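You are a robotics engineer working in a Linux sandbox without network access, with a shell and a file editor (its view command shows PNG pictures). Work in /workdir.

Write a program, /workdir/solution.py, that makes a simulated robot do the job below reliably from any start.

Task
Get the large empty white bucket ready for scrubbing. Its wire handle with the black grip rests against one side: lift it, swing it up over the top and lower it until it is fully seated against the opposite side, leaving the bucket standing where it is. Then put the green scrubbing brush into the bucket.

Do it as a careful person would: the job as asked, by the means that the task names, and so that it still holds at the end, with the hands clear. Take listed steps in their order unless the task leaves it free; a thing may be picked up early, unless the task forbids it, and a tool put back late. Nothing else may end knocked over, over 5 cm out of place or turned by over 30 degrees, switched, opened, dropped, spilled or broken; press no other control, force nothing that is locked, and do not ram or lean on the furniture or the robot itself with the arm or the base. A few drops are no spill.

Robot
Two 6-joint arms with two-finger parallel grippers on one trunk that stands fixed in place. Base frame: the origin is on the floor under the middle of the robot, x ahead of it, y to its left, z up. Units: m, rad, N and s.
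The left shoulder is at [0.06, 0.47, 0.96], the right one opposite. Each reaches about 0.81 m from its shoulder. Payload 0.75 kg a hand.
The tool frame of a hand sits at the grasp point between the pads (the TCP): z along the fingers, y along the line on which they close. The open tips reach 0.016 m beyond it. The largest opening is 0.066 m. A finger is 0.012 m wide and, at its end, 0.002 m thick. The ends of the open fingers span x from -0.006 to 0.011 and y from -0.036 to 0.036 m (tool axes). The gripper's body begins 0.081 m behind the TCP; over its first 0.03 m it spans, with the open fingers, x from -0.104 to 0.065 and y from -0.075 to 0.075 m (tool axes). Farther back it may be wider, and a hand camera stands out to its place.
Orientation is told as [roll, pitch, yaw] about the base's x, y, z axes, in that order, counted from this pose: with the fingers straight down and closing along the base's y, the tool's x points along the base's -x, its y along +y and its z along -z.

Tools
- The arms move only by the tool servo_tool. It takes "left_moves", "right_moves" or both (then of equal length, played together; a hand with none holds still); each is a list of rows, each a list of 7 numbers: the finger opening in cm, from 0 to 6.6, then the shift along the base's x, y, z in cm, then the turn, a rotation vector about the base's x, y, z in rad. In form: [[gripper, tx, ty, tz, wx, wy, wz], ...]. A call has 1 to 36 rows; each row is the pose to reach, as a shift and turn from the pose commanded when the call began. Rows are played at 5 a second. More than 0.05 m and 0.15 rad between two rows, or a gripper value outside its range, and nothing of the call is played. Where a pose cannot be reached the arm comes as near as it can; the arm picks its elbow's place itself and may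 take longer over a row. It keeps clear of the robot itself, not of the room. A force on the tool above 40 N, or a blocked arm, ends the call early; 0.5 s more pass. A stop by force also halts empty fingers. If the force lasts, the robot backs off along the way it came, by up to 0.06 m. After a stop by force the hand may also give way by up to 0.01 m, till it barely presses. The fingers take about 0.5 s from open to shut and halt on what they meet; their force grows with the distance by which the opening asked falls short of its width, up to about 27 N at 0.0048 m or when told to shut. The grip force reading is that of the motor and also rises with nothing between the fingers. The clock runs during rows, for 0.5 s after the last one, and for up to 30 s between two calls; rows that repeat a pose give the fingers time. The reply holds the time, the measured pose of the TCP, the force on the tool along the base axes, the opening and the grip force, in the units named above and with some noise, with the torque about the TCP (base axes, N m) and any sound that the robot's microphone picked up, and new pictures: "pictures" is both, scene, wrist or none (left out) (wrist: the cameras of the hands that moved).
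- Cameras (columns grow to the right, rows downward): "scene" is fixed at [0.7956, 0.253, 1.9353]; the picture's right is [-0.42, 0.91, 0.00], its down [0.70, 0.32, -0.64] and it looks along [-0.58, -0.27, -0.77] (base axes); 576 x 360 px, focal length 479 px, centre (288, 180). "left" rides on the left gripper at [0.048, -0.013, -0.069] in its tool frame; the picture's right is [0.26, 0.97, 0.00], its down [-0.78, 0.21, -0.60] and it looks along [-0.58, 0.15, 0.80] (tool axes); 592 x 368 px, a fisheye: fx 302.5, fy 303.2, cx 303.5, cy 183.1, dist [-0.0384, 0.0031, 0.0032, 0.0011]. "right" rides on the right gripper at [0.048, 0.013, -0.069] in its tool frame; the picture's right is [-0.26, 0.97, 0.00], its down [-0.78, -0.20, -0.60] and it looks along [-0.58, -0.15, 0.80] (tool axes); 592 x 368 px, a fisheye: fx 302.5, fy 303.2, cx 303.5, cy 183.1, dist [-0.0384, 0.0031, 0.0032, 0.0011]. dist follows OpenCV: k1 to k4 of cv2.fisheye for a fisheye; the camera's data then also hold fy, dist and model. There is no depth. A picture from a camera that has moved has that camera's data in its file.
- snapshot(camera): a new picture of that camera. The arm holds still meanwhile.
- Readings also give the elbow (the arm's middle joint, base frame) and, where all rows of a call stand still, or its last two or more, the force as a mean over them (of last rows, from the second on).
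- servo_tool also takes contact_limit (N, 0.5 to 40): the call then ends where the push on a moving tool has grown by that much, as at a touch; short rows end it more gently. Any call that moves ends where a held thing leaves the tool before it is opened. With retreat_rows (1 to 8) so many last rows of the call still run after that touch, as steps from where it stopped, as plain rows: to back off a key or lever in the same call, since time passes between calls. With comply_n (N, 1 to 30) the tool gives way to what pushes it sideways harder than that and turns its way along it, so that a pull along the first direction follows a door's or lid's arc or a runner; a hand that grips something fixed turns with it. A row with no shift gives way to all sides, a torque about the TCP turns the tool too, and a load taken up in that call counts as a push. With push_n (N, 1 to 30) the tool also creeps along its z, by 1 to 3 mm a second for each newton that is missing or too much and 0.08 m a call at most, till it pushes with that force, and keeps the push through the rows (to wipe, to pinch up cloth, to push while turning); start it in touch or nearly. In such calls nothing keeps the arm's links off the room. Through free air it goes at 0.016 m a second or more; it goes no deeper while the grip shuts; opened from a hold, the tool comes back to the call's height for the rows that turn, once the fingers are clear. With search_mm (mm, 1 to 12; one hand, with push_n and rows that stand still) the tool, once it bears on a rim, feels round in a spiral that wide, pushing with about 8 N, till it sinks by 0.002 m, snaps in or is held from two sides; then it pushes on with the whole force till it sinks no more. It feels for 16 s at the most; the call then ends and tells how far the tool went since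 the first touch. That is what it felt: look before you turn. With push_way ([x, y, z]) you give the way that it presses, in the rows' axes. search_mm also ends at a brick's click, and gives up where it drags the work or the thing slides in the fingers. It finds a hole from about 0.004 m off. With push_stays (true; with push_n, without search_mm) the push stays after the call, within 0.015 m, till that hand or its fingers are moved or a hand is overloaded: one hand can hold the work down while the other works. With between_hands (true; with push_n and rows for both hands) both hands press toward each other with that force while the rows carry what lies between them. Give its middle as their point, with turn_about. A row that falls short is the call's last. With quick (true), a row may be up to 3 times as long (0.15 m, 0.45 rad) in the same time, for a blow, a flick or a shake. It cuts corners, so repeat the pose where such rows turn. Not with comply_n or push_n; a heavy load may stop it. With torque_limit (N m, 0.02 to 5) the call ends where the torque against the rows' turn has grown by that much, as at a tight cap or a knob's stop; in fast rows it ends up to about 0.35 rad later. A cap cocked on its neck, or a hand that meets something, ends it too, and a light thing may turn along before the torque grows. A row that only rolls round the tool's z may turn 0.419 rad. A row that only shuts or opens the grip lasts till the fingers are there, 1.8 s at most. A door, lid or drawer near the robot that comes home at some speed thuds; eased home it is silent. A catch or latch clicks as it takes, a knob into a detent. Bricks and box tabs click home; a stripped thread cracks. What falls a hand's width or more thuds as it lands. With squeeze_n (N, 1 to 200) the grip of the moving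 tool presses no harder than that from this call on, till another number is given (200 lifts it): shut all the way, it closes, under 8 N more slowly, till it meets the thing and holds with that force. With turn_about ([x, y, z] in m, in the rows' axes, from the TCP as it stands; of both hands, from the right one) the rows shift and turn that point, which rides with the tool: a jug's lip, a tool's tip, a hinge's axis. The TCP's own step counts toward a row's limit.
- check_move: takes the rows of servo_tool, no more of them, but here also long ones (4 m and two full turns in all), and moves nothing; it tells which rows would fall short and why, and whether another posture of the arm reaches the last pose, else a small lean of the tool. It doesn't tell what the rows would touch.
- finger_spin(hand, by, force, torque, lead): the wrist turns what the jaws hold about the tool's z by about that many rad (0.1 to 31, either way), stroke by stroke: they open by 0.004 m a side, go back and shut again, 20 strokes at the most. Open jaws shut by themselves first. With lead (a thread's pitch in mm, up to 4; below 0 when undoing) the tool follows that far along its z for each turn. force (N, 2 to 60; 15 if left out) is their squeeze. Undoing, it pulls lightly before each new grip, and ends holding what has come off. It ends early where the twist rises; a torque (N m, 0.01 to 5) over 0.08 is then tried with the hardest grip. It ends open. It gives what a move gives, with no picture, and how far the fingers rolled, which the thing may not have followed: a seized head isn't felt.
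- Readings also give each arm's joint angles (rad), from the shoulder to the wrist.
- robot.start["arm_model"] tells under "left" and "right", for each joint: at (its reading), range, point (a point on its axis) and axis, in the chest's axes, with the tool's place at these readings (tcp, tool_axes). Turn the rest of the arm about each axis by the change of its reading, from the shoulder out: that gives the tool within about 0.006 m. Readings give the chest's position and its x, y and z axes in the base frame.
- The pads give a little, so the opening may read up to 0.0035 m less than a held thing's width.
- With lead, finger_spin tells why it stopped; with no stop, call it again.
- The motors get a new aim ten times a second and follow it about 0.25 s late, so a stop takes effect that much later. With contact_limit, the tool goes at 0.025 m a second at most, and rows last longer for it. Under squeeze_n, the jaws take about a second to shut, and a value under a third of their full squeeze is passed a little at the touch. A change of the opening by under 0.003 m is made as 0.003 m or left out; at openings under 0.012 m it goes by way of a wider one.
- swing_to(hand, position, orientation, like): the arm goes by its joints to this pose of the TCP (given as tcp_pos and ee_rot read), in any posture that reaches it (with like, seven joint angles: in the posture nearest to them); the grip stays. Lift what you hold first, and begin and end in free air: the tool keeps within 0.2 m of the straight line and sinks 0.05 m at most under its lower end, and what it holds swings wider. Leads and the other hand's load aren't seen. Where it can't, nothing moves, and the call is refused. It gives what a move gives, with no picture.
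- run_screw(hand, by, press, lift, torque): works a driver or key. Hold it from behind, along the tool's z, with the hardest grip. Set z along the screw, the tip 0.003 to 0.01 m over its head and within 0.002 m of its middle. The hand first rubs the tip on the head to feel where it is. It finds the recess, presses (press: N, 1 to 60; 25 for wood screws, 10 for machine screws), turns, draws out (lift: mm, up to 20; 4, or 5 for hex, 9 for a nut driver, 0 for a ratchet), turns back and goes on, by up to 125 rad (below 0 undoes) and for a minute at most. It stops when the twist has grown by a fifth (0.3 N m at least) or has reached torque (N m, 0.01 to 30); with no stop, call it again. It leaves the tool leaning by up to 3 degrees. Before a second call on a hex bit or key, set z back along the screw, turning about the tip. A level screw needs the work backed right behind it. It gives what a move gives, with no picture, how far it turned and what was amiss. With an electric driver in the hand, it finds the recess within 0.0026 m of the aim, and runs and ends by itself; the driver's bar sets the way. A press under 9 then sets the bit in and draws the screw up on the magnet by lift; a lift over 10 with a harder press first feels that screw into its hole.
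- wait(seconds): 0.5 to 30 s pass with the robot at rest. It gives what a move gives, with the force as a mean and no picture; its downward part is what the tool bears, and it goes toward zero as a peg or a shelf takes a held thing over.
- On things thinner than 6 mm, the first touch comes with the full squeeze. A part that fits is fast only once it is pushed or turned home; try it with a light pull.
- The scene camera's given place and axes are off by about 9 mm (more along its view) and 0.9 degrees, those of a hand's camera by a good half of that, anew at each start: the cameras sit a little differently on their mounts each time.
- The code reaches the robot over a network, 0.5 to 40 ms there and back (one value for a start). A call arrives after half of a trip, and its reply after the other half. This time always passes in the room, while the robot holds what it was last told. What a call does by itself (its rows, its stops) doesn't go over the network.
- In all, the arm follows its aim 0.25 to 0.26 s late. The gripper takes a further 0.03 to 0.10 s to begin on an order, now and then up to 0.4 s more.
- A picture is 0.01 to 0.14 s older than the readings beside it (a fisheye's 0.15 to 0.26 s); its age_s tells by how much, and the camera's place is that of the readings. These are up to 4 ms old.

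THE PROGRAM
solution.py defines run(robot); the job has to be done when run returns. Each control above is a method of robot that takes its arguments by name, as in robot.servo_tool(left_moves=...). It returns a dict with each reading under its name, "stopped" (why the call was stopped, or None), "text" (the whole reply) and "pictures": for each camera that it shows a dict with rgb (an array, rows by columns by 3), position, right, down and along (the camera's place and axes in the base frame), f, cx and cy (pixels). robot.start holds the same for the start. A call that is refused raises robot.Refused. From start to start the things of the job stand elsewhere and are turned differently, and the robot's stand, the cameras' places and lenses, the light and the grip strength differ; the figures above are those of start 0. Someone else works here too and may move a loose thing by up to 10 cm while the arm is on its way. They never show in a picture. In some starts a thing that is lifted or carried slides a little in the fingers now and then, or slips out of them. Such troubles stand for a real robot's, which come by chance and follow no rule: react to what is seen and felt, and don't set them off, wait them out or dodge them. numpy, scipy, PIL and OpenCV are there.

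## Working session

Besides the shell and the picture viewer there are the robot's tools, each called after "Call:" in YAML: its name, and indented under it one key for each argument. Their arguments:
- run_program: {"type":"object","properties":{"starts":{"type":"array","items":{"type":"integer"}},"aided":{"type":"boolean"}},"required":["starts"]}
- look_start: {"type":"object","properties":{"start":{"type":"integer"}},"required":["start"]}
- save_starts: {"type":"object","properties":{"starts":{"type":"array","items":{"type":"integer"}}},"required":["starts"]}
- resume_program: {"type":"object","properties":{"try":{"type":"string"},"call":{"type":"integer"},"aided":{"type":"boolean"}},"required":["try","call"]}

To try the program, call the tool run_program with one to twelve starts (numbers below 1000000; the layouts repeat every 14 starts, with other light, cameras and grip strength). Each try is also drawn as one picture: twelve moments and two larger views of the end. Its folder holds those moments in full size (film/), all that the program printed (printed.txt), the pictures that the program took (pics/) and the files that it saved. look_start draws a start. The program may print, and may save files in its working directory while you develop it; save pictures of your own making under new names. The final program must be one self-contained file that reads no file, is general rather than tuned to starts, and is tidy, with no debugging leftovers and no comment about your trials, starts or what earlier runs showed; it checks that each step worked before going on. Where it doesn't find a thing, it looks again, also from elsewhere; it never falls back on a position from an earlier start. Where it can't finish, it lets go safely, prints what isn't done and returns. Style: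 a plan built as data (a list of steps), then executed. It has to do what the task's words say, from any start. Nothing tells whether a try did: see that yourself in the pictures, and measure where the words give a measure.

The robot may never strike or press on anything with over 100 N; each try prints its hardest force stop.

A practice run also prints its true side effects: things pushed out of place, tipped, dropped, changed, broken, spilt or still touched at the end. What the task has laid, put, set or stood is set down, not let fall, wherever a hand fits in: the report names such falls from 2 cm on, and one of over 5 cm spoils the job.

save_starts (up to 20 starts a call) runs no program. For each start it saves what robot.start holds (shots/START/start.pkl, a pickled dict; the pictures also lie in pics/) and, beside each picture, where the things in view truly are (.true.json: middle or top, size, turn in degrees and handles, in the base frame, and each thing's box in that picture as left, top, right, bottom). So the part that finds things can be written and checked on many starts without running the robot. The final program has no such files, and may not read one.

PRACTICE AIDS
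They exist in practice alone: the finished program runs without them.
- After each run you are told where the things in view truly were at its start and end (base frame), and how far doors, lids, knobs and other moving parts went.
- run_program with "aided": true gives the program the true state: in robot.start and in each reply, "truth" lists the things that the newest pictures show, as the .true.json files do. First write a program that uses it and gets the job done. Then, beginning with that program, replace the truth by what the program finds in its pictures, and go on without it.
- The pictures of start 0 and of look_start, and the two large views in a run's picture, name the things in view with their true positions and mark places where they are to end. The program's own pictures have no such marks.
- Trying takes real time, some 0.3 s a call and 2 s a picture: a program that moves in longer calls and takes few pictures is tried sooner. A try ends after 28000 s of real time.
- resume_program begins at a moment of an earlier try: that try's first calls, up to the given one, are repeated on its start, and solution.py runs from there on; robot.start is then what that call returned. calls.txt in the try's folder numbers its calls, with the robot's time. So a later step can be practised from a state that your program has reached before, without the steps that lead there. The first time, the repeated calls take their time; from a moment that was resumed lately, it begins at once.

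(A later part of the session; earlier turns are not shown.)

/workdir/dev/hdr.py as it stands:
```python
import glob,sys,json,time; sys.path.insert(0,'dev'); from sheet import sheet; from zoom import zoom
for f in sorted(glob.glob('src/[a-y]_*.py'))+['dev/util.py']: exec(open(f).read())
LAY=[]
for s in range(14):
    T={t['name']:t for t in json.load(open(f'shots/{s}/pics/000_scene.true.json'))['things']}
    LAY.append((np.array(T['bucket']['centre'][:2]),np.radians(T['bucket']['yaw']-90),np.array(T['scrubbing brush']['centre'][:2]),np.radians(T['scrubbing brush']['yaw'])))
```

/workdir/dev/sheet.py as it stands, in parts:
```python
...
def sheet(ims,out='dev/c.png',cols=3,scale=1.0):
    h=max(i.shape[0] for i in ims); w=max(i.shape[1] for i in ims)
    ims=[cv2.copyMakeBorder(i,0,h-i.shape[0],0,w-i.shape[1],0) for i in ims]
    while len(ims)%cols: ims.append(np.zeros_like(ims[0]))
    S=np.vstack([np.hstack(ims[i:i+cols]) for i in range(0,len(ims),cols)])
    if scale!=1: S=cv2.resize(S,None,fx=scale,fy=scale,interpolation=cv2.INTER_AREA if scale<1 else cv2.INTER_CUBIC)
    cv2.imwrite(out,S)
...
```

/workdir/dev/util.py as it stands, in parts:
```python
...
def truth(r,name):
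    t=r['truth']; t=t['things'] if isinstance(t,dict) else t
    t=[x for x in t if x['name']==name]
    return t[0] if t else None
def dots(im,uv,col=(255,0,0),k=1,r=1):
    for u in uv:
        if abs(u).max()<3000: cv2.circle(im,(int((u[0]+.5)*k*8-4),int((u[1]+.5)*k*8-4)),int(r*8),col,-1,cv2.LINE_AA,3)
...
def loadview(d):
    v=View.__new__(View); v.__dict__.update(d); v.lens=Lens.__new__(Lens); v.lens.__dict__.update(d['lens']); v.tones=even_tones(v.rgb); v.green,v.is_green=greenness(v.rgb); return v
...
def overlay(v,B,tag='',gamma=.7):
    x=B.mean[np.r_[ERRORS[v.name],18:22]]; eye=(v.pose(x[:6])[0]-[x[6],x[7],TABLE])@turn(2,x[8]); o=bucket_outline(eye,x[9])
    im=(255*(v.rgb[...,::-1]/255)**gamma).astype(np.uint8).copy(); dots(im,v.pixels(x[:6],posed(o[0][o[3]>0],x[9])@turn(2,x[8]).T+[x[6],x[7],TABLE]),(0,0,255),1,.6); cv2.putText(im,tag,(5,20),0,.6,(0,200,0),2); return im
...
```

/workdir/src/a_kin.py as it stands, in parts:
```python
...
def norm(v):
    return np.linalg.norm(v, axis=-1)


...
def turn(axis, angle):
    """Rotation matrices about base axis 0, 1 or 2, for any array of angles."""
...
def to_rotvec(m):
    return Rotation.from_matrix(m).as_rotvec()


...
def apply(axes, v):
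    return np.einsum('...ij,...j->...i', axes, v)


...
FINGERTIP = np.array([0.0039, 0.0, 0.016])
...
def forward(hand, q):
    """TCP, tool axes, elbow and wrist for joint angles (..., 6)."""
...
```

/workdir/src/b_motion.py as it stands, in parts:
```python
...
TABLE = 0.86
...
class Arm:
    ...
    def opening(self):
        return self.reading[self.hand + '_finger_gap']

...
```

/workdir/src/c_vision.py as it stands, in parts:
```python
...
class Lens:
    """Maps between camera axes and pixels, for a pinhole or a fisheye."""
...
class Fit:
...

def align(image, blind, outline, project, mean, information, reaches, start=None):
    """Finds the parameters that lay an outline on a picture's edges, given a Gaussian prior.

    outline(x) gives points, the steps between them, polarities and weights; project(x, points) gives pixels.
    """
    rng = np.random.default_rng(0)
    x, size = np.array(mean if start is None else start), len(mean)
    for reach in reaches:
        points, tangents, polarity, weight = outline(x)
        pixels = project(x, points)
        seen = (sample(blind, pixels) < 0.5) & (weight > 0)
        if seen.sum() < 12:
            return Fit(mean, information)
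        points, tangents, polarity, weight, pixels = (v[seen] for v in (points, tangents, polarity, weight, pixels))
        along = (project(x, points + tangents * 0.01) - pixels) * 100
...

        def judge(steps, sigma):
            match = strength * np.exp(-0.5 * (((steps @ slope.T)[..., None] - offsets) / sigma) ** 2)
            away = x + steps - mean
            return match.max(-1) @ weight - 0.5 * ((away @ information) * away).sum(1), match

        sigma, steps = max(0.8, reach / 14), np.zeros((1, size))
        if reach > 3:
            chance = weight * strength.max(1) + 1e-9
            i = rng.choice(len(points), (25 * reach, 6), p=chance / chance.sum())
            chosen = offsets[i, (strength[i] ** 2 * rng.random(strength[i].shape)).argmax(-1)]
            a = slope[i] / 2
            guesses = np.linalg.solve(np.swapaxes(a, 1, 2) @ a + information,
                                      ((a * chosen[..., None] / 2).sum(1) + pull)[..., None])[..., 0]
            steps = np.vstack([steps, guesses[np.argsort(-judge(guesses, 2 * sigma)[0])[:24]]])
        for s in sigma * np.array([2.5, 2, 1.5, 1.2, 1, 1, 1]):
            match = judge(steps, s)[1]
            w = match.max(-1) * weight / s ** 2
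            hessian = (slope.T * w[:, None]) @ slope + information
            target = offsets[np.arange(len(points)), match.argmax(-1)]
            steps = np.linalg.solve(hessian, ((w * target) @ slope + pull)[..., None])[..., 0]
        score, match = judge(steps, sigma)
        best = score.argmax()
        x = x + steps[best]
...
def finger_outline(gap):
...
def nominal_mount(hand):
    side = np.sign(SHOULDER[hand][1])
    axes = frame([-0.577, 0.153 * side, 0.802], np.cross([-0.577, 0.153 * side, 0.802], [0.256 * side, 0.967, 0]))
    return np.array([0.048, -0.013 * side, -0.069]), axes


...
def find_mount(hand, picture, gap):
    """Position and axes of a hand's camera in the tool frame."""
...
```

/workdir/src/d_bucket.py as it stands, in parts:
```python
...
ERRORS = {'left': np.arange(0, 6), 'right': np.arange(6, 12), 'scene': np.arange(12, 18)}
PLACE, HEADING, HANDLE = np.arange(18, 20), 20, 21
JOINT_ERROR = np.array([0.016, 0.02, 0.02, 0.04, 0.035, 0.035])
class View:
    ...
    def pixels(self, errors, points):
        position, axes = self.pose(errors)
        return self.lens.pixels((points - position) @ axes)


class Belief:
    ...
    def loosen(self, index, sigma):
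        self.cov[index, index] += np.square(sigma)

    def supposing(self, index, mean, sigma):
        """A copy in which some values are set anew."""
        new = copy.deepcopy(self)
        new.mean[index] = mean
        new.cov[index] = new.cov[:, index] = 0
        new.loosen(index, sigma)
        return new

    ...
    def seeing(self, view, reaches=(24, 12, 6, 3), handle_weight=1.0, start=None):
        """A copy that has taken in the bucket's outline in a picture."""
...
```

View /workdir/start0/pics/000_scene.png

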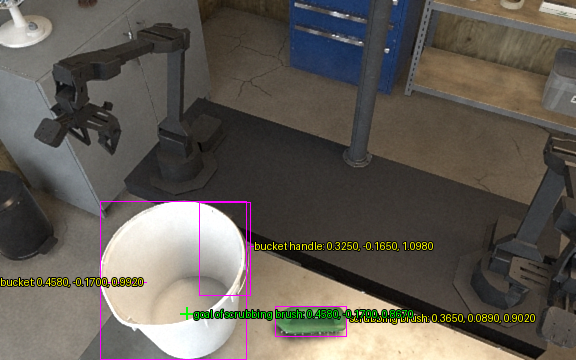

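```bash
cd /workdir; for d in runs/02*; do echo $d $(ls $d | tr '\n' ' ' | cut -c1-100); done; cat runs/022_start4/log.txt | cut -c1-220 | head -70
```

```text
runs/020_start10 calls.txt film film.png fit02.jpg fit04.jpg fit05.jpg fit06.jpg fit07.jpg fit08.jpg fit09.jpg fit10.
runs/020_start4 calls.txt film film.png fit02.jpg fit04.jpg fit05.jpg fit06.jpg fit07.jpg fit08.jpg fit09.jpg fit10.
runs/021_start4 calls.txt film film.png fit01.jpg fit03.jpg fit04.jpg fit05.jpg fit06.jpg fit07.jpg log.pkl pics pri
runs/021_start9 calls.txt film film.png fit01.jpg fit03.jpg fit04.jpg fit05.jpg fit06.jpg fit07.jpg fit08.jpg fit09.
runs/022_start0 calls.txt film film.png fit01.jpg fit02.jpg fit03.jpg fit04.jpg fit05.jpg fit06.jpg fit07.jpg fit08.
runs/022_start1 calls.txt film film.png fit01.jpg fit02.jpg fit03.jpg fit04.jpg fit05.jpg fit06.jpg fit07.jpg fit08.
runs/022_start4 calls.txt film film.png fit02.jpg fit03.jpg fit04.jpg fit05.jpg fit06.jpg fit07.jpg fit08.jpg fit09.
runs/022_start5 calls.txt film film.png fit01.jpg fit02.jpg fit03.jpg fit04.jpg fit06.jpg fit07.jpg fit08.jpg fit09.
runs/023_start4 calls.txt film film.png fit02.jpg fit03.jpg fit04.jpg fit05.jpg fit06.jpg fit07.jpg fit08.jpg fit09.
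runs/023_start5 calls.txt film film.png fit01.jpg fit02.jpg fit03.jpg fit04.jpg fit06.jpg fit07.jpg fit08.jpg fit09.
== get the arms ready None
== find the bucket 1.6
   orient q 0.42 lead 2
   orient q 0.60 lead 24
 2 found   q 0.60 l [ -2. -17.  -4.  24.  47.  50.] tip r 204.7 z 462.6 psi -0.05 [ 0.478 -0.086] 113  | psi -0.05 [0.482, -0.099] 115 t0
== reach under the handle 17.8
   swing right 1 1 [0.9 0.  0.7 0. ] [0.91, 0.75]
 3 look    q 0.58 r [  26.    7.   -5.  -12. -106.   -5.] tip r 244.0 z 468.7 psi -0.05 [ 0.497 -0.074] 115  | psi -0.05 [0.482, -0.099] 115 t0
 4 look    q 0.62 r [  38.   12.    8.  -67. -128.   45.] tip r 215.5 z 254.6 psi -0.05 [ 0.493 -0.078] 114  | psi -0.05 [0.482, -0.099] 115 t0
 5 look    q 0.47 r [  41.   12.    4.  -69. -122.   40.] tip r 174.6 z 234.0 psi -0.05 [ 0.493 -0.08 ] 114  | psi -0.05 [0.482, -0.099] 115 t0
 6 look    q 0.52 r [  42.   21.  -10.  -68. -108.   36.] tip r 152.8 z 234.8 psi -0.05 [ 0.493 -0.084] 115  | psi -0.05 [0.482, -0.099] 115 t0
== lift the handle 45.8
 7 look    q 0.60 r [  42.   21.   -9.  -68. -107.   35.] tip r 144.0 z 233.4 psi -0.05 [ 0.493 -0.084] 115  | psi -0.05 [0.482, -0.099] 115 t0
 8 look    q 0.50 r [  41.   24.   -4.  -75. -106.   36.] tip r 126.7 z 285.2 psi 0.50 [ 0.493 -0.084] 115  | psi 0.51 [0.482, -0.099] 116 t0
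== swing the handle over the top 55.6
 9 look    q 0.60 r [  47.   14.   -0.  -63. -109.   33.] tip r 113.3 z 332.4 psi 1.09 [ 0.495 -0.084] 116  | psi 1.08 [0.481, -0.1] 116 t0
10 look    q 0.64 r [  52.   24.  -16.  -56. -102.   28.] tip r 97.0 z 332.6 psi -0.05 [ 0.494 -0.086] 115  | psi 1.68 [0.482, -0.1] 116 t0
Could not swing the handle over the top: the handle slipped back.
== back off 67.3
== find the bucket 70.4
   recover q 0.61 lead 31 psi 1.68
12 found   q 0.61 r [ 59.  19. -39. -79. -52.  25.] tip r 237.6 z 455.1 psi 1.68 [ 0.489 -0.099] 118  | psi 1.69 [0.482, -0.1] 116 t0
== reach under the handle 75.6
   swing right 1 1 [0.7 0.  0.7 0. ] [0.91, 0.77]
13 look    q 0.61 r [ 59.  20. -38. -74. -50.  20.] tip r 221.3 z 450.6 psi 1.68 [ 0.487 -0.097] 118  | psi 1.69 [0.482, -0.1] 116 t0
14 look    q 0.60 r [ 53.  21. -35. -63. -68.  22.] tip r 133.9 z 396.2 psi 1.68 [ 0.488 -0.093] 118  | psi 1.69 [0.482, -0.1] 116 t0
15 look    q 0.57 r [ 51.  22. -36. -57. -67.  19.] tip r 112.9 z 364.2 psi 1.68 [ 0.488 -0.09 ] 119  | psi 1.69 [0.482, -0.1] 116 t0
16 look    q 0.62 r [ 50.  26. -32. -51. -78.  17.] tip r 99.3 z 348.0 psi 1.68 [ 0.489 -0.086] 119  | psi 1.69 [0.482, -0.1] 116 t0
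== lift the handle 92.0
17 look    q 0.62 r [ 51.  26. -30. -54. -81.  17.] tip r 93.0 z 342.9 psi 1.68 [ 0.49  -0.087] 119  | psi 1.69 [0.482, -0.1] 116 t0
18 look    q 0.64 r [ 52.  26. -30. -55. -82.  16.] tip r 87.2 z 346.1 psi 1.68 [ 0.491 -0.087] 119  | psi 1.68 [0.482, -0.1] 116 t0
== swing the handle over the top 97.7
19 look    q 0.62 r [ 50.  29. -35. -57. -79.  31.] tip r 97.6 z 333.5 psi 2.09 [ 0.49  -0.088] 118  | psi 2.10 [0.481, -0.1] 116 t0
20 look    q 0.61 r [ 49.  25. -26. -58. -89.  41.] tip r 127.2 z 286.0 psi 2.72 [ 0.49  -0.089] 119  | psi 2.72 [0.481, -0.102] 116 t0
== lower the handle till it is seated 106.7
21 look    q 0.45 r [ 53.  12. -21. -70. -86.  57.] tip r 136.6 z 273.8 psi 2.87 [ 0.49  -0.094] 118  | psi 2.86 [0.477, -0.111] 117 t0
22 UNSEEN  q 0.45 r [ 53.  12. -21. -70. -86.  57.] tip r 145.3 z 264.7 psi 2.87 [ 0.49  -0.094] 118  | psi 2.94 [0.476, -0.114] 119 t0
Could not lower the handle till it is seated: the bucket is not where it was.
== back off 116.9
== find the bucket 120.3
   recover q 0.55 lead 10 psi 3.19
   recover q 0.50 lead 7 psi 1.69
   recover q 0.60 lead 20 psi 3.19
26 found   q 0.60 r [ 55.   7. -21. -72. -75.  42.] tip r 200.5 z 473.4 psi 3.19 [ 0.48  -0.107] 117  | psi 3.19 [0.476, -0.119] 116 t0
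== find the brush 150.8
28 locate  ('q 0.72', array([0.383, 0.278, 0.905]), array([ 0.,  3., 70.]))  | brush [0.391, 0.277, 0.902] yaw 71 tilt 0 low 0.860
== pick up the brush 160.6
   take l end+1 t58 cam-out
29 brush   q 0.64 l d [ 7. -4. 10.] [-3. -0.  1.] at [0.391 0.283 0.916] [-3.  2. 71.] gap 0.0659  | brush [0.391, 0.277, 0.902] yaw 71 tilt 0 low 0.860
30 brush   q 0.68 l d [ 1. -3. -0.] [-1. -0.  0.] at [0.394 0.283 0.915] [-4.  2. 71.] gap 0.0659  | brush [0.391, 0.277, 0.902] yaw 71 tilt 0 low 0.860
31 brush   q 0.64 l d [ 2. -2. -1.] [-0.  1.  0.] at [0.396 0.284 0.915] [-4.  3. 72.] gap 0.0562  | brush [0.391, 0.277, 0.902] yaw 71 tilt 0 low 0.860
32 held    q 0.62 l d [-0. -2.  2.] [0. 1. 1.] at [0.397 0.286 0.965] [-3.  3. 73.] gap 0.0250  | brush [0.393, 0.279, 0.95] yaw 72 tilt 1 low 0.906
== get the brush into the better hand 186.2
33 held    q 0.38 l d [-1.  1. -1.] [-0. -1. -1.] at [0.417 0.158 0.976] [-46. -25.  67.] gap 0.0250  | brush [0.414, 0.151, 0.964] yaw 67 tilt 50 low 0.881
   take r end-1 t30 cam-out
34 brush   q 0.45 r d [4. 4. 2.] [ 3. -4. -2.] at [0.414 0.166 0.978] [-44. -28.  69.] gap 0.0655  | brush [0.413, 0.152, 0.964] yaw 67 tilt 50 low 0.881
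35 brush   q 0.44 r d [-0.  1.  3.] [ 1.  0. -0.] at [0.411 0.166 0.979] [-43. -28.  68.] gap 0.0655  | brush [0.413, 0.152, 0.964] yaw 67 tilt 50 low 0.881
36 brush   q 0.31 r d [-1.  1.  3.] [-1. -1. -0.] at [0.408 0.165 0.981] [-44. -28.  69.] gap 0.0566  | brush [0.413, 0.152, 0.965] yaw 67 tilt 50 low 0.882
Could not get the brush into the better hand: the brush is not where it was.
== back off 206.0
== get the brush into the better hand 210.8
37 held    q 0.41 l d [3. 2. 0.] [-2.  1.  1.] at [0.42  0.159 0.982] [-47. -22.  68.] gap 0.0250  | brush [0.417, 0.15, 0.967] yaw 67 tilt 50 low 0.885
   take r end-1 t30 cam-out
38 brush   q 0.40 r d [ 0. -1.  1.] [ 5. -4. -3.] at [0.419 0.162 0.983] [-43. -27.  69.] gap 0.0659  | brush [0.418, 0.15, 0.968] yaw 67 tilt 50 low 0.886
Could not get the brush into the better hand: the brush is not where it was.
== back off 227.5
== get the brush into the better hand 229.1
39 held    q 0.41 l d [1. 0. 1.] [-1.  1.  0.] at [0.418 0.156 0.983] [-46. -22.  67.] gap 0.0250  | brush [0.415, 0.146, 0.969] yaw 67 tilt 49 low 0.885
   take r end-1 t30 cam-out
40 brush   q 0.40 r d [-1. -2.  1.] [ 5. -6. -3.] at [0.418 0.158 0.985] [-42. -29.  69.] gap 0.0659  | brush [0.416, 0.146, 0.969] yaw 67 tilt 49 low 0.886
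```

```bash
cd /workdir; python3 - <<'E'
import re
s=open('src/c_vision.py').read()
old=s[s.index("            chance = weight * strength.max(1) + 1e-9"):s.index("        for s in sigma * np.array")]
new='''            guesses = guess_steps(mean - x, np.linalg.inv(information), slope, offsets, strength, weight, sigma)
            steps = np.vstack([steps, guesses[np.argsort(-judge(guesses, 1.5 * sigma)[0])[:24]]])
'''
s=s.replace(old,new)
s=s.replace("    rng = np.random.default_rng(0)\n    x, size","    x, size")
s=s.replace('''def align(image''','''def guess_steps(step, cov, slope, offsets, strength, weight, sigma, count=300):
    """Draws changes of the parameters by pairing a few points with edges, each in keeping with those before it."""
    rng, chance = np.random.default_rng(0), weight * strength.max(1) + 1e-9
    steps, cov = np.tile(step, (count, 1)), np.tile(cov, (count, 1, 1))
    for i in rng.choice(len(slope), (14, count), p=chance / chance.sum()):
        gain = apply(cov, slope[i])
        variance = (gain * slope[i]).sum(1) + sigma ** 2
        misses = offsets[i] - (steps * slope[i]).sum(1)[:, None]
        odds = strength[i] * np.exp(-0.25 * misses ** 2 / variance[:, None])
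        miss = misses[np.arange(count), (odds / rng.exponential(size=odds.shape)).argmax(1)]
        share = gain * ((odds.max(1) > 0.05) / variance)[:, None]
        steps += share * miss[:, None]
        cov -= share[:, :, None] * gain[:, None]
    return steps


def align(image''')
open('dev/c_new.py','w').write(s)
E
cat > dev/bench1.py <<'E'
exec(open('dev/hdr.py').read())
old_align=align
_src=open('dev/c_new.py').read(); exec(_src); new_align=align
items=[]
for d in sorted(glob.glob('runs/02[1-3]*/log.pkl')):
    L=pickle.load(open(d,'rb'))
    for i,(v,b,t,step) in enumerate(L):
        if v['name']=='scene' or not step or not any(k in step for k in ('handle',)): continue
        items.append((d[5:-8],i,v,b,t,step))
print(len(items))
rng=np.random.default_rng(1)
res=[]
for d,i,v,b,t,step in items[::2]:
    V=loadview(v); B=Belief(); B.__dict__.update(copy.deepcopy(b))
    hd=truth({'truth':t},'bucket handle')
    if not hd: continue
    psi=np.radians(90-hd['now']); B.loosen(np.r_[PLACE, HEADING], [0.001, 0.001, 0.005])
    B=B.supposing(HANDLE,psi+rng.normal()*.03*(0.1<psi<3.1),0.08 if 0.1<psi<3.1 else .01)
    out=[]
    for al in (old_align,new_align):
        align=al; t0=time.time(); F=B.seeing(V); out+=[F.quality,F.support,time.time()-t0]
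    B2=copy.deepcopy(B); B2.loosen(np.r_[PLACE, HEADING], [0.006, 0.006, 0.05]); B2.loosen(ERRORS[V.name],JOINT_ERROR*.3)
    for al in (old_align,new_align):
        align=al; t0=time.time(); F=B2.seeing(V,(40,20,8,3)); out+=[F.quality,F.support,time.time()-t0]
    res.append(out)
    q=np.array(out[::3])
    if q.max()-q.min()>.03: print(d,i,step[:12],q,np.array(out[1::3]).round())
print(np.mean(res,0))
E
python3 dev/bench1.py
```

```text
121
022_start0 4 reach under  [0.55  0.59  0.592 0.599] [45. 46. 52. 53.]
022_start0 8 swing the ha [0.588 0.635 0.619 0.635] [54. 62. 63. 63.]
022_start0 26 lift the han [0.51  0.51  0.568 0.566] [36. 36. 45. 45.]
022_start0 36 reach under  [0.526 0.53  0.592 0.592] [37. 38. 49. 49.]
022_start0 40 swing the ha [0.561 0.581 0.608 0.61 ] [45. 48. 51. 51.]
022_start0 50 swing the ha [0.562 0.56  0.593 0.589] [46. 45. 50. 49.]
022_start1 8 swing the ha [0.613 0.626 0.646 0.621] [62. 67. 73. 68.]
022_start1 30 lower the ha [0.566 0.568 0.585 0.597] [58. 58. 60. 65.]
022_start4 3 reach under  [0.394 0.418 0.614 0.581] [24. 29. 77. 68.]
022_start4 5 reach under  [0.472 0.49  0.602 0.597] [20. 22. 37. 36.]
022_start4 9 swing the ha [0.606 0.605 0.634 0.636] [48. 47. 67. 68.]
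022_start4 21 lower the ha [0.452 0.458 0.548 0.549] [26. 27. 60. 61.]
022_start5 4 reach under  [0.408 0.394 0.642 0.642] [11. 10. 38. 38.]
022_start5 8 reach under  [0.572 0.569 0.535 0.445] [43. 43. 36. 27.]
022_start5 10 reach under  [0.529 0.535 0.625 0.629] [29. 30. 41. 41.]
023_start4 3 reach under  [0.484 0.43  0.613 0.612] [42. 28. 77. 77.]
023_start4 5 reach under  [0.591 0.579 0.622 0.622] [30. 29. 39. 39.]
023_start5 3 reach under  [0.432 0.446 0.549 0.556] [15. 17. 36. 37.]
023_start5 9 reach under  [0.542 0.541 0.63  0.63 ] [31. 31. 39. 39.]
023_start5 11 lift the han [0.592 0.601 0.647 0.651] [37. 37. 43. 44.]
023_start5 13 swing the ha [0.64  0.639 0.676 0.677] [64. 64. 73. 73.]
[ 0.581 57.143  0.071  0.583 57.437  0.075  0.609 63.728  0.089  0.607 63.485  0.079]
```

```bash
cd /workdir; cp dev/c_new.py src/c_vision.py; cat > dev/bench2.py <<'E'
exec(open('dev/hdr.py').read())
def tipb(V,B):
    p,R=forward(V.name,V.q+B.mean[ERRORS[V.name]])[:2]; t=p+R@FINGERTIP-[*B.centre,TABLE]; t=t@turn(2,B.mean[HEADING]); return np.array([norm(t[:2]),t[2],np.arctan2(t[1],t[0])*.14])*1000
ims=[]
for d,idx in (('022_start4',(5,9,21)),('022_start5',(4,8,10)),('023_start5',(9,11,13)),('022_start0',(26,36))):
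    L=pickle.load(open(f'runs/{d}/log.pkl','rb'))
    for i in idx:
        v,b,t,step=L[i]
        V=loadview(v); B=Belief(); B.__dict__.update(copy.deepcopy(b))
        psi=np.radians(90-truth({'truth':t},'bucket handle')['now']); B.loosen(np.r_[PLACE, HEADING], [0.001, 0.001, 0.005])
        B=B.supposing(HANDLE,psi,0.08 if 0.1<psi<3.1 else .01)
        F=B.seeing(V)
        B2=copy.deepcopy(B); B2.loosen(np.r_[PLACE, HEADING], [0.006, 0.006, 0.05]); B2.loosen(ERRORS[V.name],JOINT_ERROR*.3)
        G=B2.seeing(V,(40,20,8,3))
        ix=np.r_[ERRORS[V.name],18:22]
        print(d,i,'q %.2f %.2f'%(F.quality,G.quality),'d',((G.mean-B.mean)[ix]*1000).round(),'tip',tipb(V,B).round(1),tipb(V,F).round(1),tipb(V,G).round(1))
        if len(ims)<12: ims+=[overlay(V,F,f'{d} {i} tight'),overlay(V,G,'loose')]
sheet(ims,cols=4,scale=.84)
E
python3 dev/bench2.py
```

```text
022_start4 5 q 0.49 0.60 d [ 1. -0. -4.  0.  5. -7.  1. -3. 89.  8.] tip [173.9 265.5 124.6] [175.  267.1 122.6] [176.4 267.  110.9]
022_start4 9 q 0.60 0.63 d [ 2. -3. -1.  6. -2.  3.  7. -2. 29. -2.] tip [103.4 337.8 185.6] [110.4 339.7 180.8] [111.4 338.9 175.8]
022_start4 21 q 0.44 0.55 d [  2.  -3.  -2.  -5.  -3.   4.  -4. -10.   9.  -5.] tip [134.3 303.8 333.6] [129.9 303.3 328.3] [123.6 304.7 333.8]
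022_start5 4 q 0.39 0.64 d [ 1.  7.  4. 44. -0.  8. 14. 17.  2. 12.] tip [175.1 261.1  96.5] [172.5 261.8  97.6] [193.5 249.5 109.3]
022_start5 8 q 0.57 0.45 d [ -1.   3.   3.  13.  -3. -14.   0.   3.   2.   5.] tip [217.7 278.7  95.4] [216.6 278.   96.7] [218.2 274.   97.6]
022_start5 10 q 0.53 0.63 d [-1.  3.  1. -6. 17.  7.  5.  8. 36.  7.] tip [153.7 261.8  96.8] [154.1 260.9  96.7] [160.4 263.4  99.7]
023_start5 9 q 0.54 0.63 d [  3. -12. -13.  24.   1. -28.  11.  11.  16.   7.] tip [174.3 262.1  98.4] [177.2 262.5 100.4] [188.6 265.7 104.3]
023_start5 11 q 0.60 0.65 d [  1.  -4.  -2.   2.   1.  -6.   4.   5. -34.   8.] tip [144.8 265.   96.8] [144.5 264.   96.1] [150.3 266.8 105.9]
023_start5 13 q 0.65 0.68 d [ 1.  1. -7. -0. 27. -9. -6. -5. 16.  3.] tip [ 93.2 346.  167.2] [ 89.3 344.4 165.6] [ 88.8 345.2 167. ]
022_start0 26 q 0.51 0.57 d [  0.   2.   4.  -8.   6.   8.  -1.  -0. -24.  -2.] tip [146.1 264.2  69.5] [146.1 264.   69.8] [145.8 264.   73.1]
022_start0 36 q 0.53 0.59 d [  1.   4.   7. -10.  10.  11.   1.   0. -30.  -1.] tip [153.1 263.8  67.4] [155.5 262.9  66.6] [154.9 262.8  71.7]
```

View /workdir/dev/c.png

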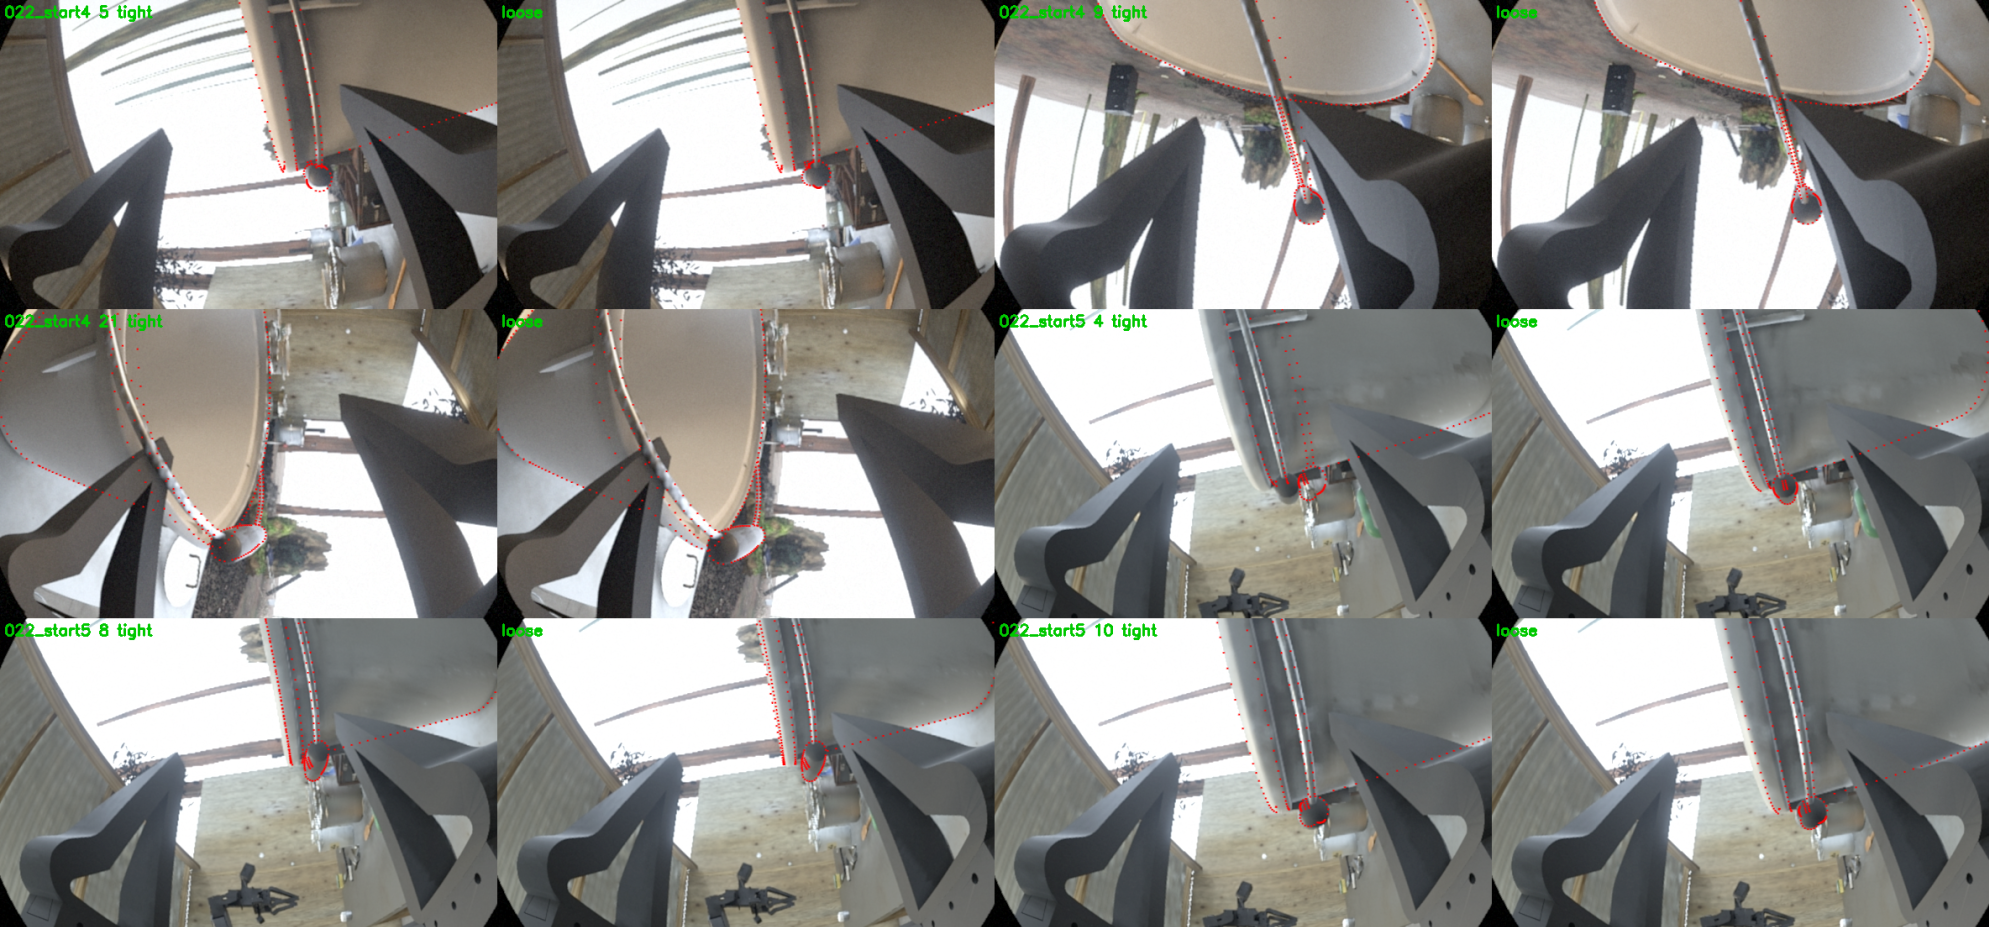

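```bash
cd /workdir; head -42 runs/023_start5/log.txt | cut -c1-200; echo; head -34 runs/022_start5/log.txt | cut -c1-200
```

```text
== get the arms ready None
== find the bucket 1.6
   orient q 0.55 lead 21
 1 found   q 0.55 r [  2. -13.  -8.   1.  26.  -9.] tip r 198.0 z 452.9 psi -0.05 [ 0.432 -0.09 ] 149  | psi -0.05 [0.437, -0.084] 151 t0
== reach under the handle 7.3
   swing right 1 1 [0.7 0.  0.7 0. ] [0.91, 0.73]
 2 look    q 0.60 r [  1. -20. -15.   8.  42.  -8.] tip r 208.7 z 450.8 psi -0.05 [ 0.427 -0.094] 149  | psi -0.05 [0.437, -0.084] 151 t0
 3 look    q 0.44 r [  3.  -6.  -8.  -5.  34. -66.] tip r 217.9 z 243.3 psi -0.04 [ 0.429 -0.087] 151  | psi -0.05 [0.437, -0.084] 151 t0
 4 UNSEEN  q 0.44 r [  3.  -6.  -8.  -5.  34. -66.] tip r 173.2 z 228.3 psi -0.04 [ 0.429 -0.087] 151  | psi -0.05 [0.437, -0.084] 151 t0
Could not reach under the handle: the bucket is not where it was.
== back off 22.8
== find the bucket 26.2
   recover q 0.59 lead 20 psi -0.06
 6 found   q 0.59 r [ -3.  -9.  -3.   6.  25. -37.] tip r 195.0 z 448.9 psi -0.06 [ 0.432 -0.09 ] 150  | psi -0.05 [0.437, -0.084] 151 t0
== reach under the handle 36.3
   swing right 1 1 [0.7 0.  0.7 0. ] [0.91, 0.73]
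 7 look    q 0.59 r [ -3.  -8.  -4.   5.  25. -36.] tip r 211.4 z 446.0 psi -0.05 [ 0.433 -0.09 ] 150  | psi -0.05 [0.437, -0.084] 151 t0
 8 look    q 0.52 r [ -6.  -7.   4.  30.  21. -51.] tip r 215.7 z 239.1 psi -0.05 [ 0.432 -0.085] 151  | psi -0.05 [0.437, -0.084] 151 t0
 9 look    q 0.54 r [ -3. -11.  -0.  39.  19. -59.] tip r 175.8 z 229.6 psi -0.05 [ 0.433 -0.082] 151  | psi -0.05 [0.437, -0.084] 151 t0
10 look    q 0.56 r [ -4.  -7.  -6.  47.  18. -66.] tip r 151.1 z 228.0 psi -0.05 [ 0.433 -0.081] 151  | psi -0.05 [0.437, -0.084] 151 t0
== lift the handle 54.5
11 look    q 0.60 r [ -4.  -5.  -6.  48.  18. -65.] tip r 143.1 z 231.1 psi -0.05 [ 0.433 -0.081] 151  | psi -0.05 [0.437, -0.084] 151 t0
12 look    q 0.62 r [ -9.   2. -11.  44.  21. -64.] tip r 122.6 z 288.1 psi 0.45 [ 0.431 -0.081] 151  | psi 0.45 [0.437, -0.084] 152 t0
== swing the handle over the top 63.6
13 look    q 0.64 r [ -8.   7. -10.  29.  22. -63.] tip r 95.9 z 331.5 psi 1.03 [ 0.43  -0.084] 152  | psi 1.04 [0.436, -0.085] 152 t0
14 look    q 0.57 r [-13.   6. -10.  30.  27. -41.] tip r 114.5 z 319.6 psi 2.33 [ 0.43  -0.084] 152  | psi 2.34 [0.435, -0.086] 152 t0
15 look    q 0.60 r [-13.   7.  -9.  33.  26. -38.] tip r 126.9 z 286.7 psi 2.71 [ 0.43  -0.084] 152  | psi 2.71 [0.435, -0.086] 152 t0
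== probe 80.4
16 look    q 0.61 r [-13.   6.  -9.  33.  27. -37.] tip r 127.2 z 286.5 psi 2.71 [ 0.43  -0.085] 152  | psi 2.72 [0.435, -0.086] 152 t0
PROBE pitch 0
PROBE d 2 moved 3.2 bucket 1.8 yaw -118 handle -60.8
PROBE d 4 moved 4.3 bucket 3.3 yaw -118 handle -61.1
PROBE d 6 moved 4.0 bucket 3.9 yaw -118 handle -62.0
PROBE d 8 moved 9.4 bucket 5.6 yaw -118 handle -61.3
PROBE d 9 moved 9.7 bucket 5.6 yaw -118 handle -60.7
PROBE d 6 moved 7.1 bucket 6.5 yaw -118 handle -60.1
PROBE d 3 moved 3.4 bucket 5.6 yaw -118 handle -61.4
PROBE d 0 moved 0.2 bucket 5.6 yaw -118 handle -61.2
PROBE d -3 moved -1.8 bucket 5.6 yaw -118 handle -61.6
PROBE d 0 moved 0.8 bucket 6.5 yaw -118 handle -61.0
17 look    q 0.55 r [-10.   7. -11.  32.  25. -39.] tip r 117.1 z 293.4 psi 2.64 [ 0.43  -0.091] 152  | psi 2.64 [0.436, -0.094] 152 t0
PROBE pitch 0.4

== get the arms ready None
== find the bucket 1.6
   orient q 0.55 lead 20
 1 found   q 0.55 r [  2. -13.  -8.  -3.  28. -13.] tip r 194.9 z 452.3 psi -0.06 [ 0.432 -0.093] 149  | psi -0.05 [0.437, -0.084] 151 t0
== reach under the handle 7.3
   swing right 1 1 [0.7 0.  0.7 0. ] [0.91, 0.71]
 2 look    q 0.58 r [  1. -20. -17.   7.  50. -14.] tip r 209.3 z 451.4 psi -0.05 [ 0.426 -0.096] 149  | psi -0.05 [0.437, -0.084] 151 t0
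 3 look    q 0.44 r [ -0. -18. -15.   9.  30. -79.] tip r 213.2 z 242.2 psi -0.05 [ 0.424 -0.092] 151  | psi -0.05 [0.437, -0.084] 151 t0
 4 UNSEEN  q 0.44 r [ -0. -18. -15.   9.  30. -79.] tip r 173.8 z 228.1 psi -0.05 [ 0.424 -0.092] 151  | psi -0.05 [0.437, -0.084] 151 t0
Could not reach under the handle: the bucket is not where it was.
== back off 23.1
== find the bucket 26.6
   recover q 0.62 lead 20 psi -0.06
 6 found   q 0.62 r [ -5. -12.   1.  22.  24. -49.] tip r 192.0 z 438.8 psi -0.06 [ 0.428 -0.085] 151  | psi -0.05 [0.437, -0.084] 151 t0
== reach under the handle 37.1
   swing right 1 1 [0.7 0.  0.7 0. ] [0.91, 0.71]
 7 look    q 0.56 r [ -5. -13.   0.  16.  18. -42.] tip r 213.8 z 447.2 psi -0.05 [ 0.431 -0.085] 151  | psi -0.05 [0.437, -0.084] 151 t0
 8 look    q 0.44 r [ -5. -12.   3.  31.  13. -58.] tip r 216.5 z 241.3 psi -0.05 [ 0.431 -0.082] 151  | psi -0.05 [0.437, -0.084] 151 t0
 9 look    q 0.57 r [ -2. -13.   2.  37.  12. -63.] tip r 176.4 z 227.5 psi -0.05 [ 0.432 -0.08 ] 151  | psi -0.05 [0.437, -0.084] 151 t0
10 look    q 0.53 r [ -3.  -7.  -4.  40.  14. -66.] tip r 152.0 z 228.1 psi -0.05 [ 0.433 -0.079] 152  | psi -0.05 [0.437, -0.084] 151 t0
== lift the handle 56.4
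11 look    q 0.57 r [ -4.  -4.  -4.  39.  16. -62.] tip r 142.9 z 229.9 psi -0.05 [ 0.432 -0.079] 151  | psi -0.05 [0.437, -0.084] 151 t0
12 look    q 0.63 r [ -6.   1. -17.  48.  26. -74.] tip r 124.2 z 289.2 psi 0.45 [ 0.431 -0.079] 151  | psi 0.45 [0.437, -0.084] 152 t0
== swing the handle over the top 64.6
13 look    q 0.59 r [-12.   1. -12.  36.  25. -62.] tip r 93.4 z 334.4 psi 1.14 [ 0.431 -0.079] 152  | psi 1.13 [0.437, -0.084] 152 t0
14 look    q 0.59 r [ -7.  -7.  -4.  21.  28. -40.] tip r 97.2 z 331.7 psi 2.09 [ 0.43  -0.082] 152  | psi 2.10 [0.437, -0.085] 152 t0
15 look    q 0.61 r [ -8.  -2.   0.  30.  22. -37.] tip r 127.7 z 284.8 psi 2.74 [ 0.43  -0.082] 152  | psi 2.74 [0.437, -0.085] 152 t0
== lower the handle till it is seated 81.6
16 look    q 0.54 r [ -3.  -6.   6.  28.  15. -37.] tip r 132.3 z 272.8 psi 2.87 [ 0.432 -0.087] 152  | psi 2.87 [0.439, -0.094] 152 t0
17 UNSEEN  q 0.54 r [ -3.  -6.   6.  28.  15. -37.] tip r 146.5 z 265.3 psi 2.87 [ 0.432 -0.087] 152  | psi 2.93 [0.44, -0.103] 154 t0
Could not lower the handle till it is seated: the bucket is not where it was.
== back off 91.7
== find the bucket 95.3
   recover q 0.61 lead 15 psi 3.19
```

```bash
cd /workdir; grep -v "^==" runs/022_start0/log.txt | cut -c1-170 | head -64
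```

```text
   orient q 0.64 lead 29
 1 found   q 0.64 r [ -1. -12. -12.  -7.  -0.   2.] tip r 223.2 z 470.6 psi -0.05 [ 0.458 -0.176] 178  | psi -0.05 [0.458, -0.17] 178 t0
   swing right 1 1 [ 0.5 -0.3  1.1  0.3] [0.9, 0.89]
 2 look    q 0.64 r [ -1.  -4. -21. -11.  -0.  13.] tip r 226.6 z 460.7 psi -0.05 [ 0.459 -0.174] 178  | psi -0.05 [0.458, -0.17] 178 t0
 3 look    q 0.56 r [  2.  14. -16.  -2. -11.   6.] tip r 221.0 z 237.3 psi -0.05 [ 0.466 -0.169] 178  | psi -0.05 [0.458, -0.17] 178 t0
 4 look    q 0.58 r [  2.   8.  -7.  -9. -15.   9.] tip r 172.2 z 226.9 psi -0.05 [ 0.466 -0.171] 178  | psi -0.05 [0.458, -0.17] 178 t0
 5 look    q 0.57 r [  2.   8.  -7. -10. -14.  10.] tip r 151.5 z 229.3 psi -0.05 [ 0.466 -0.17 ] 177  | psi -0.05 [0.458, -0.17] 178 t0
 6 look    q 0.55 r [  2.   9.  -6. -12. -12.  12.] tip r 142.8 z 231.5 psi -0.05 [ 0.466 -0.17 ] 177  | psi -0.05 [0.458, -0.17] 178 t0
 7 look    q 0.62 r [  2.  12. -11. -11. -15.   7.] tip r 125.7 z 287.4 psi 0.39 [ 0.466 -0.17 ] 177  | psi 0.39 [0.458, -0.17] 178 t0
 8 look    q 0.61 r [ -3.   7. -15. -12.  -7.  21.] tip r 97.2 z 343.1 psi 1.12 [ 0.466 -0.169] 177  | psi 1.12 [0.459, -0.171] 179 t0
 9 look    q 0.66 r [ -1.  -3. -15. -16.  -7.  16.] tip r 113.5 z 315.3 psi -0.05 [ 0.466 -0.17 ] 177  | psi 1.69 [0.459, -0.171] 179 t0
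Could not swing the handle over the top: the handle slipped back.
   recover q 0.64 lead 23 psi -0.05
11 found   q 0.64 r [ -1.  -5. -18. -18.  -6.  16.] tip r 224.6 z 467.9 psi -0.05 [ 0.463 -0.18 ] 178  | psi -0.05 [0.458, -0.171] 178 t0
   swing right 1 1 [ 0.5 -0.3  1.1  0.3] [0.9, 0.89]
12 look    q 0.64 r [ -2.  -3. -20. -16.  -6.  24.] tip r 224.1 z 463.7 psi -0.05 [ 0.463 -0.178] 177  | psi -0.05 [0.458, -0.171] 178 t0
13 look    q 0.56 r [  2.  11. -19.   4. -13.   2.] tip r 219.3 z 238.7 psi -0.05 [ 0.466 -0.172] 178  | psi -0.05 [0.458, -0.171] 178 t0
14 look    q 0.60 r [  1.   3.  -4.  -9. -17.   7.] tip r 174.2 z 226.4 psi -0.05 [ 0.466 -0.173] 177  | psi -0.05 [0.458, -0.171] 178 t0
15 look    q 0.61 r [ -0.   6.  -3. -11. -16.   8.] tip r 150.5 z 229.7 psi -0.05 [ 0.465 -0.173] 177  | psi -0.05 [0.458, -0.171] 178 t0
16 look    q 0.57 r [  0.   6.  -3. -12. -13.  11.] tip r 144.4 z 230.9 psi -0.05 [ 0.466 -0.173] 177  | psi -0.05 [0.458, -0.171] 178 t0
17 look    q 0.61 r [ -0.   8. -10.  -9. -13.   8.] tip r 126.1 z 288.7 psi 0.39 [ 0.465 -0.173] 177  | psi 0.39 [0.458, -0.171] 178 t0
18 look    q 0.66 r [ -7.   4. -16. -13.  -5.  23.] tip r 97.3 z 344.3 psi 1.15 [ 0.466 -0.172] 177  | psi 1.14 [0.458, -0.173] 179 t0
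19 look    q 0.62 r [ -4.  -2. -16. -16.  -7.  14.] tip r 112.5 z 315.5 psi -0.05 [ 0.466 -0.172] 178  | psi 1.70 [0.459, -0.173] 179 t0
Could not swing the handle over the top: the handle slipped back.
   recover q 0.66 lead 25 psi -0.05
21 found   q 0.66 r [ -9.  -6. -18. -21.  -5.  20.] tip r 222.5 z 465.8 psi -0.05 [ 0.465 -0.186] 177  | psi -0.05 [0.458, -0.173] 179 t0
   swing right 1 1 [ 0.5 -0.3  1.1  0.3] [0.9, 0.89]
22 look    q 0.65 r [ -9.  -4. -24. -20.  -3.  25.] tip r 225.9 z 461.8 psi -0.05 [ 0.464 -0.185] 177  | psi -0.05 [0.458, -0.173] 179 t0
23 look    q 0.57 r [ -5.  12. -17.   2. -10.   3.] tip r 219.4 z 236.0 psi -0.05 [ 0.467 -0.178] 178  | psi -0.05 [0.458, -0.173] 179 t0
24 look    q 0.58 r [ -4.  12. -14.   1. -12.  -0.] tip r 173.8 z 227.2 psi -0.05 [ 0.468 -0.178] 179  | psi -0.05 [0.458, -0.173] 179 t0
25 look    q 0.54 r [ -4.  12. -14.   2.  -8.   2.] tip r 153.1 z 231.3 psi -0.05 [ 0.469 -0.176] 179  | psi -0.05 [0.458, -0.173] 179 t0
26 look    q 0.52 r [ -4.  13. -12.  -1.  -6.   5.] tip r 143.4 z 231.1 psi -0.05 [ 0.469 -0.176] 178  | psi -0.05 [0.458, -0.173] 179 t0
27 look    q 0.59 r [ -7.  13. -16.  -5. -16.   2.] tip r 124.5 z 290.9 psi 0.42 [ 0.468 -0.175] 178  | psi 0.42 [0.458, -0.173] 179 t0
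28 look    q 0.65 r [-12.   9. -22. -11.  -3.  25.] tip r 95.9 z 342.8 psi 1.13 [ 0.468 -0.175] 178  | psi 1.12 [0.459, -0.174] 180 t0
29 look    q 0.45 r [ -7.   4. -17. -11. -18.  18.] tip r 110.8 z 313.7 psi 1.81 [ 0.468 -0.176] 178  | psi 1.70 [0.459, -0.174] 180 t0
30 look    q 0.54 r [ -8.   4. -18.  -9. -16.  11.] tip r 126.4 z 294.9 psi -0.05 [ 0.468 -0.176] 178  | psi 1.70 [0.459, -0.174] 180 t0
Could not swing the handle over the top: the handle slipped back.
   recover q 0.64 lead 25 psi -0.04
32 found   q 0.64 r [ -9.   1. -21. -14.  -8.  13.] tip r 226.6 z 468.4 psi -0.04 [ 0.466 -0.182] 179  | psi -0.05 [0.458, -0.174] 179 t0
   swing right 1 1 [ 0.5 -0.3  1.1  0.3] [0.9, 0.89]
33 look    q 0.65 r [ -9.   1. -25. -11.  -7.  21.] tip r 223.2 z 466.6 psi -0.04 [ 0.465 -0.182] 178  | psi -0.05 [0.458, -0.174] 179 t0
34 look    q 0.61 r [ -5.  19. -38.  18. -19. -14.] tip r 217.8 z 243.9 psi -0.05 [ 0.466 -0.175] 180  | psi -0.05 [0.458, -0.174] 179 t0
35 look    q 0.54 r [ -4.  16. -31.  18. -22. -15.] tip r 175.3 z 227.1 psi -0.05 [ 0.468 -0.174] 180  | psi -0.05 [0.458, -0.174] 179 t0
36 look    q 0.52 r [ -3.  19. -28.  17. -18. -12.] tip r 152.7 z 231.1 psi -0.05 [ 0.47  -0.174] 180  | psi -0.05 [0.458, -0.174] 179 t0
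37 look    q 0.49 r [ -2.  20. -27.  14. -16. -10.] tip r 142.4 z 232.2 psi -0.05 [ 0.47  -0.174] 179  | psi -0.05 [0.458, -0.174] 179 t0
38 look    q 0.61 r [-10.  24. -28.   3. -24.  -8.] tip r 124.3 z 288.4 psi 0.40 [ 0.469 -0.173] 179  | psi 0.40 [0.458, -0.175] 179 t0
39 look    q 0.59 r [ -9.  18. -27.  -6.  -5.  13.] tip r 95.8 z 339.6 psi 1.09 [ 0.469 -0.174] 179  | psi 1.08 [0.458, -0.176] 180 t0
40 look    q 0.65 r [ -1.   9. -22.  -8. -14.  19.] tip r 110.0 z 313.9 psi -0.05 [ 0.468 -0.175] 179  | psi 1.70 [0.459, -0.176] 180 t0
Could not swing the handle over the top: the handle slipped back.
   recover q 0.63 lead 21 psi -0.05
42 found   q 0.63 r [ -7.   4. -27. -19.  -5.  20.] tip r 229.4 z 470.3 psi -0.05 [ 0.466 -0.186] 179  | psi -0.05 [0.458, -0.176] 180 t0
   swing right 1 1 [ 0.5 -0.3  1.1  0.3] [0.9, 0.89]
43 look    q 0.64 r [ -8.   5. -29. -16.  -7.  25.] tip r 225.3 z 465.7 psi -0.05 [ 0.466 -0.185] 179  | psi -0.05 [0.458, -0.176] 180 t0
44 look    q 0.60 r [ -7.   7.  -6.  -5. -12.  11.] tip r 220.1 z 236.1 psi -0.05 [ 0.469 -0.181] 179  | psi -0.05 [0.458, -0.176] 180 t0
45 look    q 0.61 r [ -9.   6.  -3. -11. -13.  12.] tip r 170.5 z 229.4 psi -0.05 [ 0.468 -0.182] 178  | psi -0.05 [0.458, -0.176] 180 t0
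46 look    q 0.57 r [ -8.   6.  -3. -13. -11.  12.] tip r 151.0 z 230.8 psi -0.05 [ 0.468 -0.182] 178  | psi -0.05 [0.458, -0.176] 180 t0
47 look    q 0.57 r [ -8.   7.  -3. -11. -10.  13.] tip r 143.3 z 230.6 psi -0.05 [ 0.468 -0.182] 179  | psi -0.05 [0.458, -0.176] 180 t0
48 look    q 0.59 r [ -9.  12. -16.  -5.  -8.   4.] tip r 124.6 z 288.4 psi 0.39 [ 0.468 -0.182] 178  | psi 0.39 [0.458, -0.176] 180 t0
49 look    q 0.65 r [-16.   4. -15. -13.  -8.  21.] tip r 96.6 z 342.7 psi 1.13 [ 0.468 -0.181] 179  | psi 1.12 [0.458, -0.178] 181 t0
50 look    q 0.57 r [-10.   8. -14.  -5. -11.  11.] tip r 111.2 z 311.2 psi 3.19 [ 0.468 -0.181] 178  | psi 1.69 [0.459, -0.178] 181 t0
51 UNSEEN  q 0.57 r [-10.   8. -14.  -5. -11.  11.] tip r 126.2 z 296.0 psi 3.19 [ 0.468 -0.181] 178  | psi 1.69 [0.459, -0.178] 181 t0
Could not swing the handle over the top: the bucket is not where it was.
Not done: swing the handle over the top; lower the handle till it is seated; find the brush; pick up the brush; get the brush into the better hand; bring the brush over t
```

```bash
cd /workdir; cat > dev/t.py <<'E'
exec(open('dev/hdr.py').read())
ims=[]; Q=[]
for s in range(42):
    st=pickle.load(open(f'shots/{s}/start.pkl','rb'))
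    for h in ('left','right'):
        p=st['pictures'][h]; m,q=find_mount(h,p,st[h+'_finger_gap']); n=nominal_mount(h)
        Q.append((q,*((m[0]-n[0])*1000),*np.degrees(to_rotvec(m[1]@n[1].T))))
        if s in (4,5,0) and h=='right' or (s==4):
            im=p['rgb'][...,::-1].copy(); k=2; im=cv2.resize((255*(im/255)**.6).astype(np.uint8),None,fx=k,fy=k,interpolation=cv2.INTER_CUBIC)
            dots(im,Lens(p).pixels((finger_outline(st[h+'_finger_gap'])[0]-m[0])@m[1]),(0,0,255),k,1); cv2.putText(im,'%d %s %.2f'%(s,h,q),(100,300),0,.8,(0,255,0),2); ims.append(im[200:620,80:1100])
Q=np.array(Q); print(Q[::2,0].round(2)); print(Q[1::2,0].round(2)); print(Q[::2].mean(0),Q[::2].std(0)); print(Q[1::2].mean(0),Q[1::2].std(0))
sheet(ims,cols=2,scale=.95)
E
python3 dev/t.py
```

```text
[0.9  0.88 0.92 0.92 0.91 0.91 0.91 0.92 0.92 0.92 0.89 0.84 0.94 0.88 0.86 0.92 0.86 0.89 0.9  0.88 0.91 0.92 0.86 0.91 0.88 0.88 0.91 0.84 0.83 0.84 0.85 0.91 0.89 0.91 0.93 0.91 0.87 0.92 0.89
 0.87 0.93 0.9 ]
[0.89 0.89 0.79 0.9  0.75 0.71 0.74 0.67 0.69 0.86 0.71 0.63 0.82 0.75 0.8  0.92 0.73 0.86 0.89 0.76 0.71 0.84 0.72 0.72 0.83 0.77 0.68 0.64 0.88 0.91 0.71 0.89 0.7  0.7  0.74 0.82 0.82 0.67 0.81
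 0.76 0.85 0.68]
[ 0.894 -0.263  0.416  0.442 -0.068  0.003 -0.06 ] [0.028 4.971 3.204 6.466 0.212 0.103 0.256]
[ 0.777  0.882 -0.166 -1.414 -0.063  0.005  0.064] [0.082 4.417 3.029 5.391 0.179 0.119 0.237]
```

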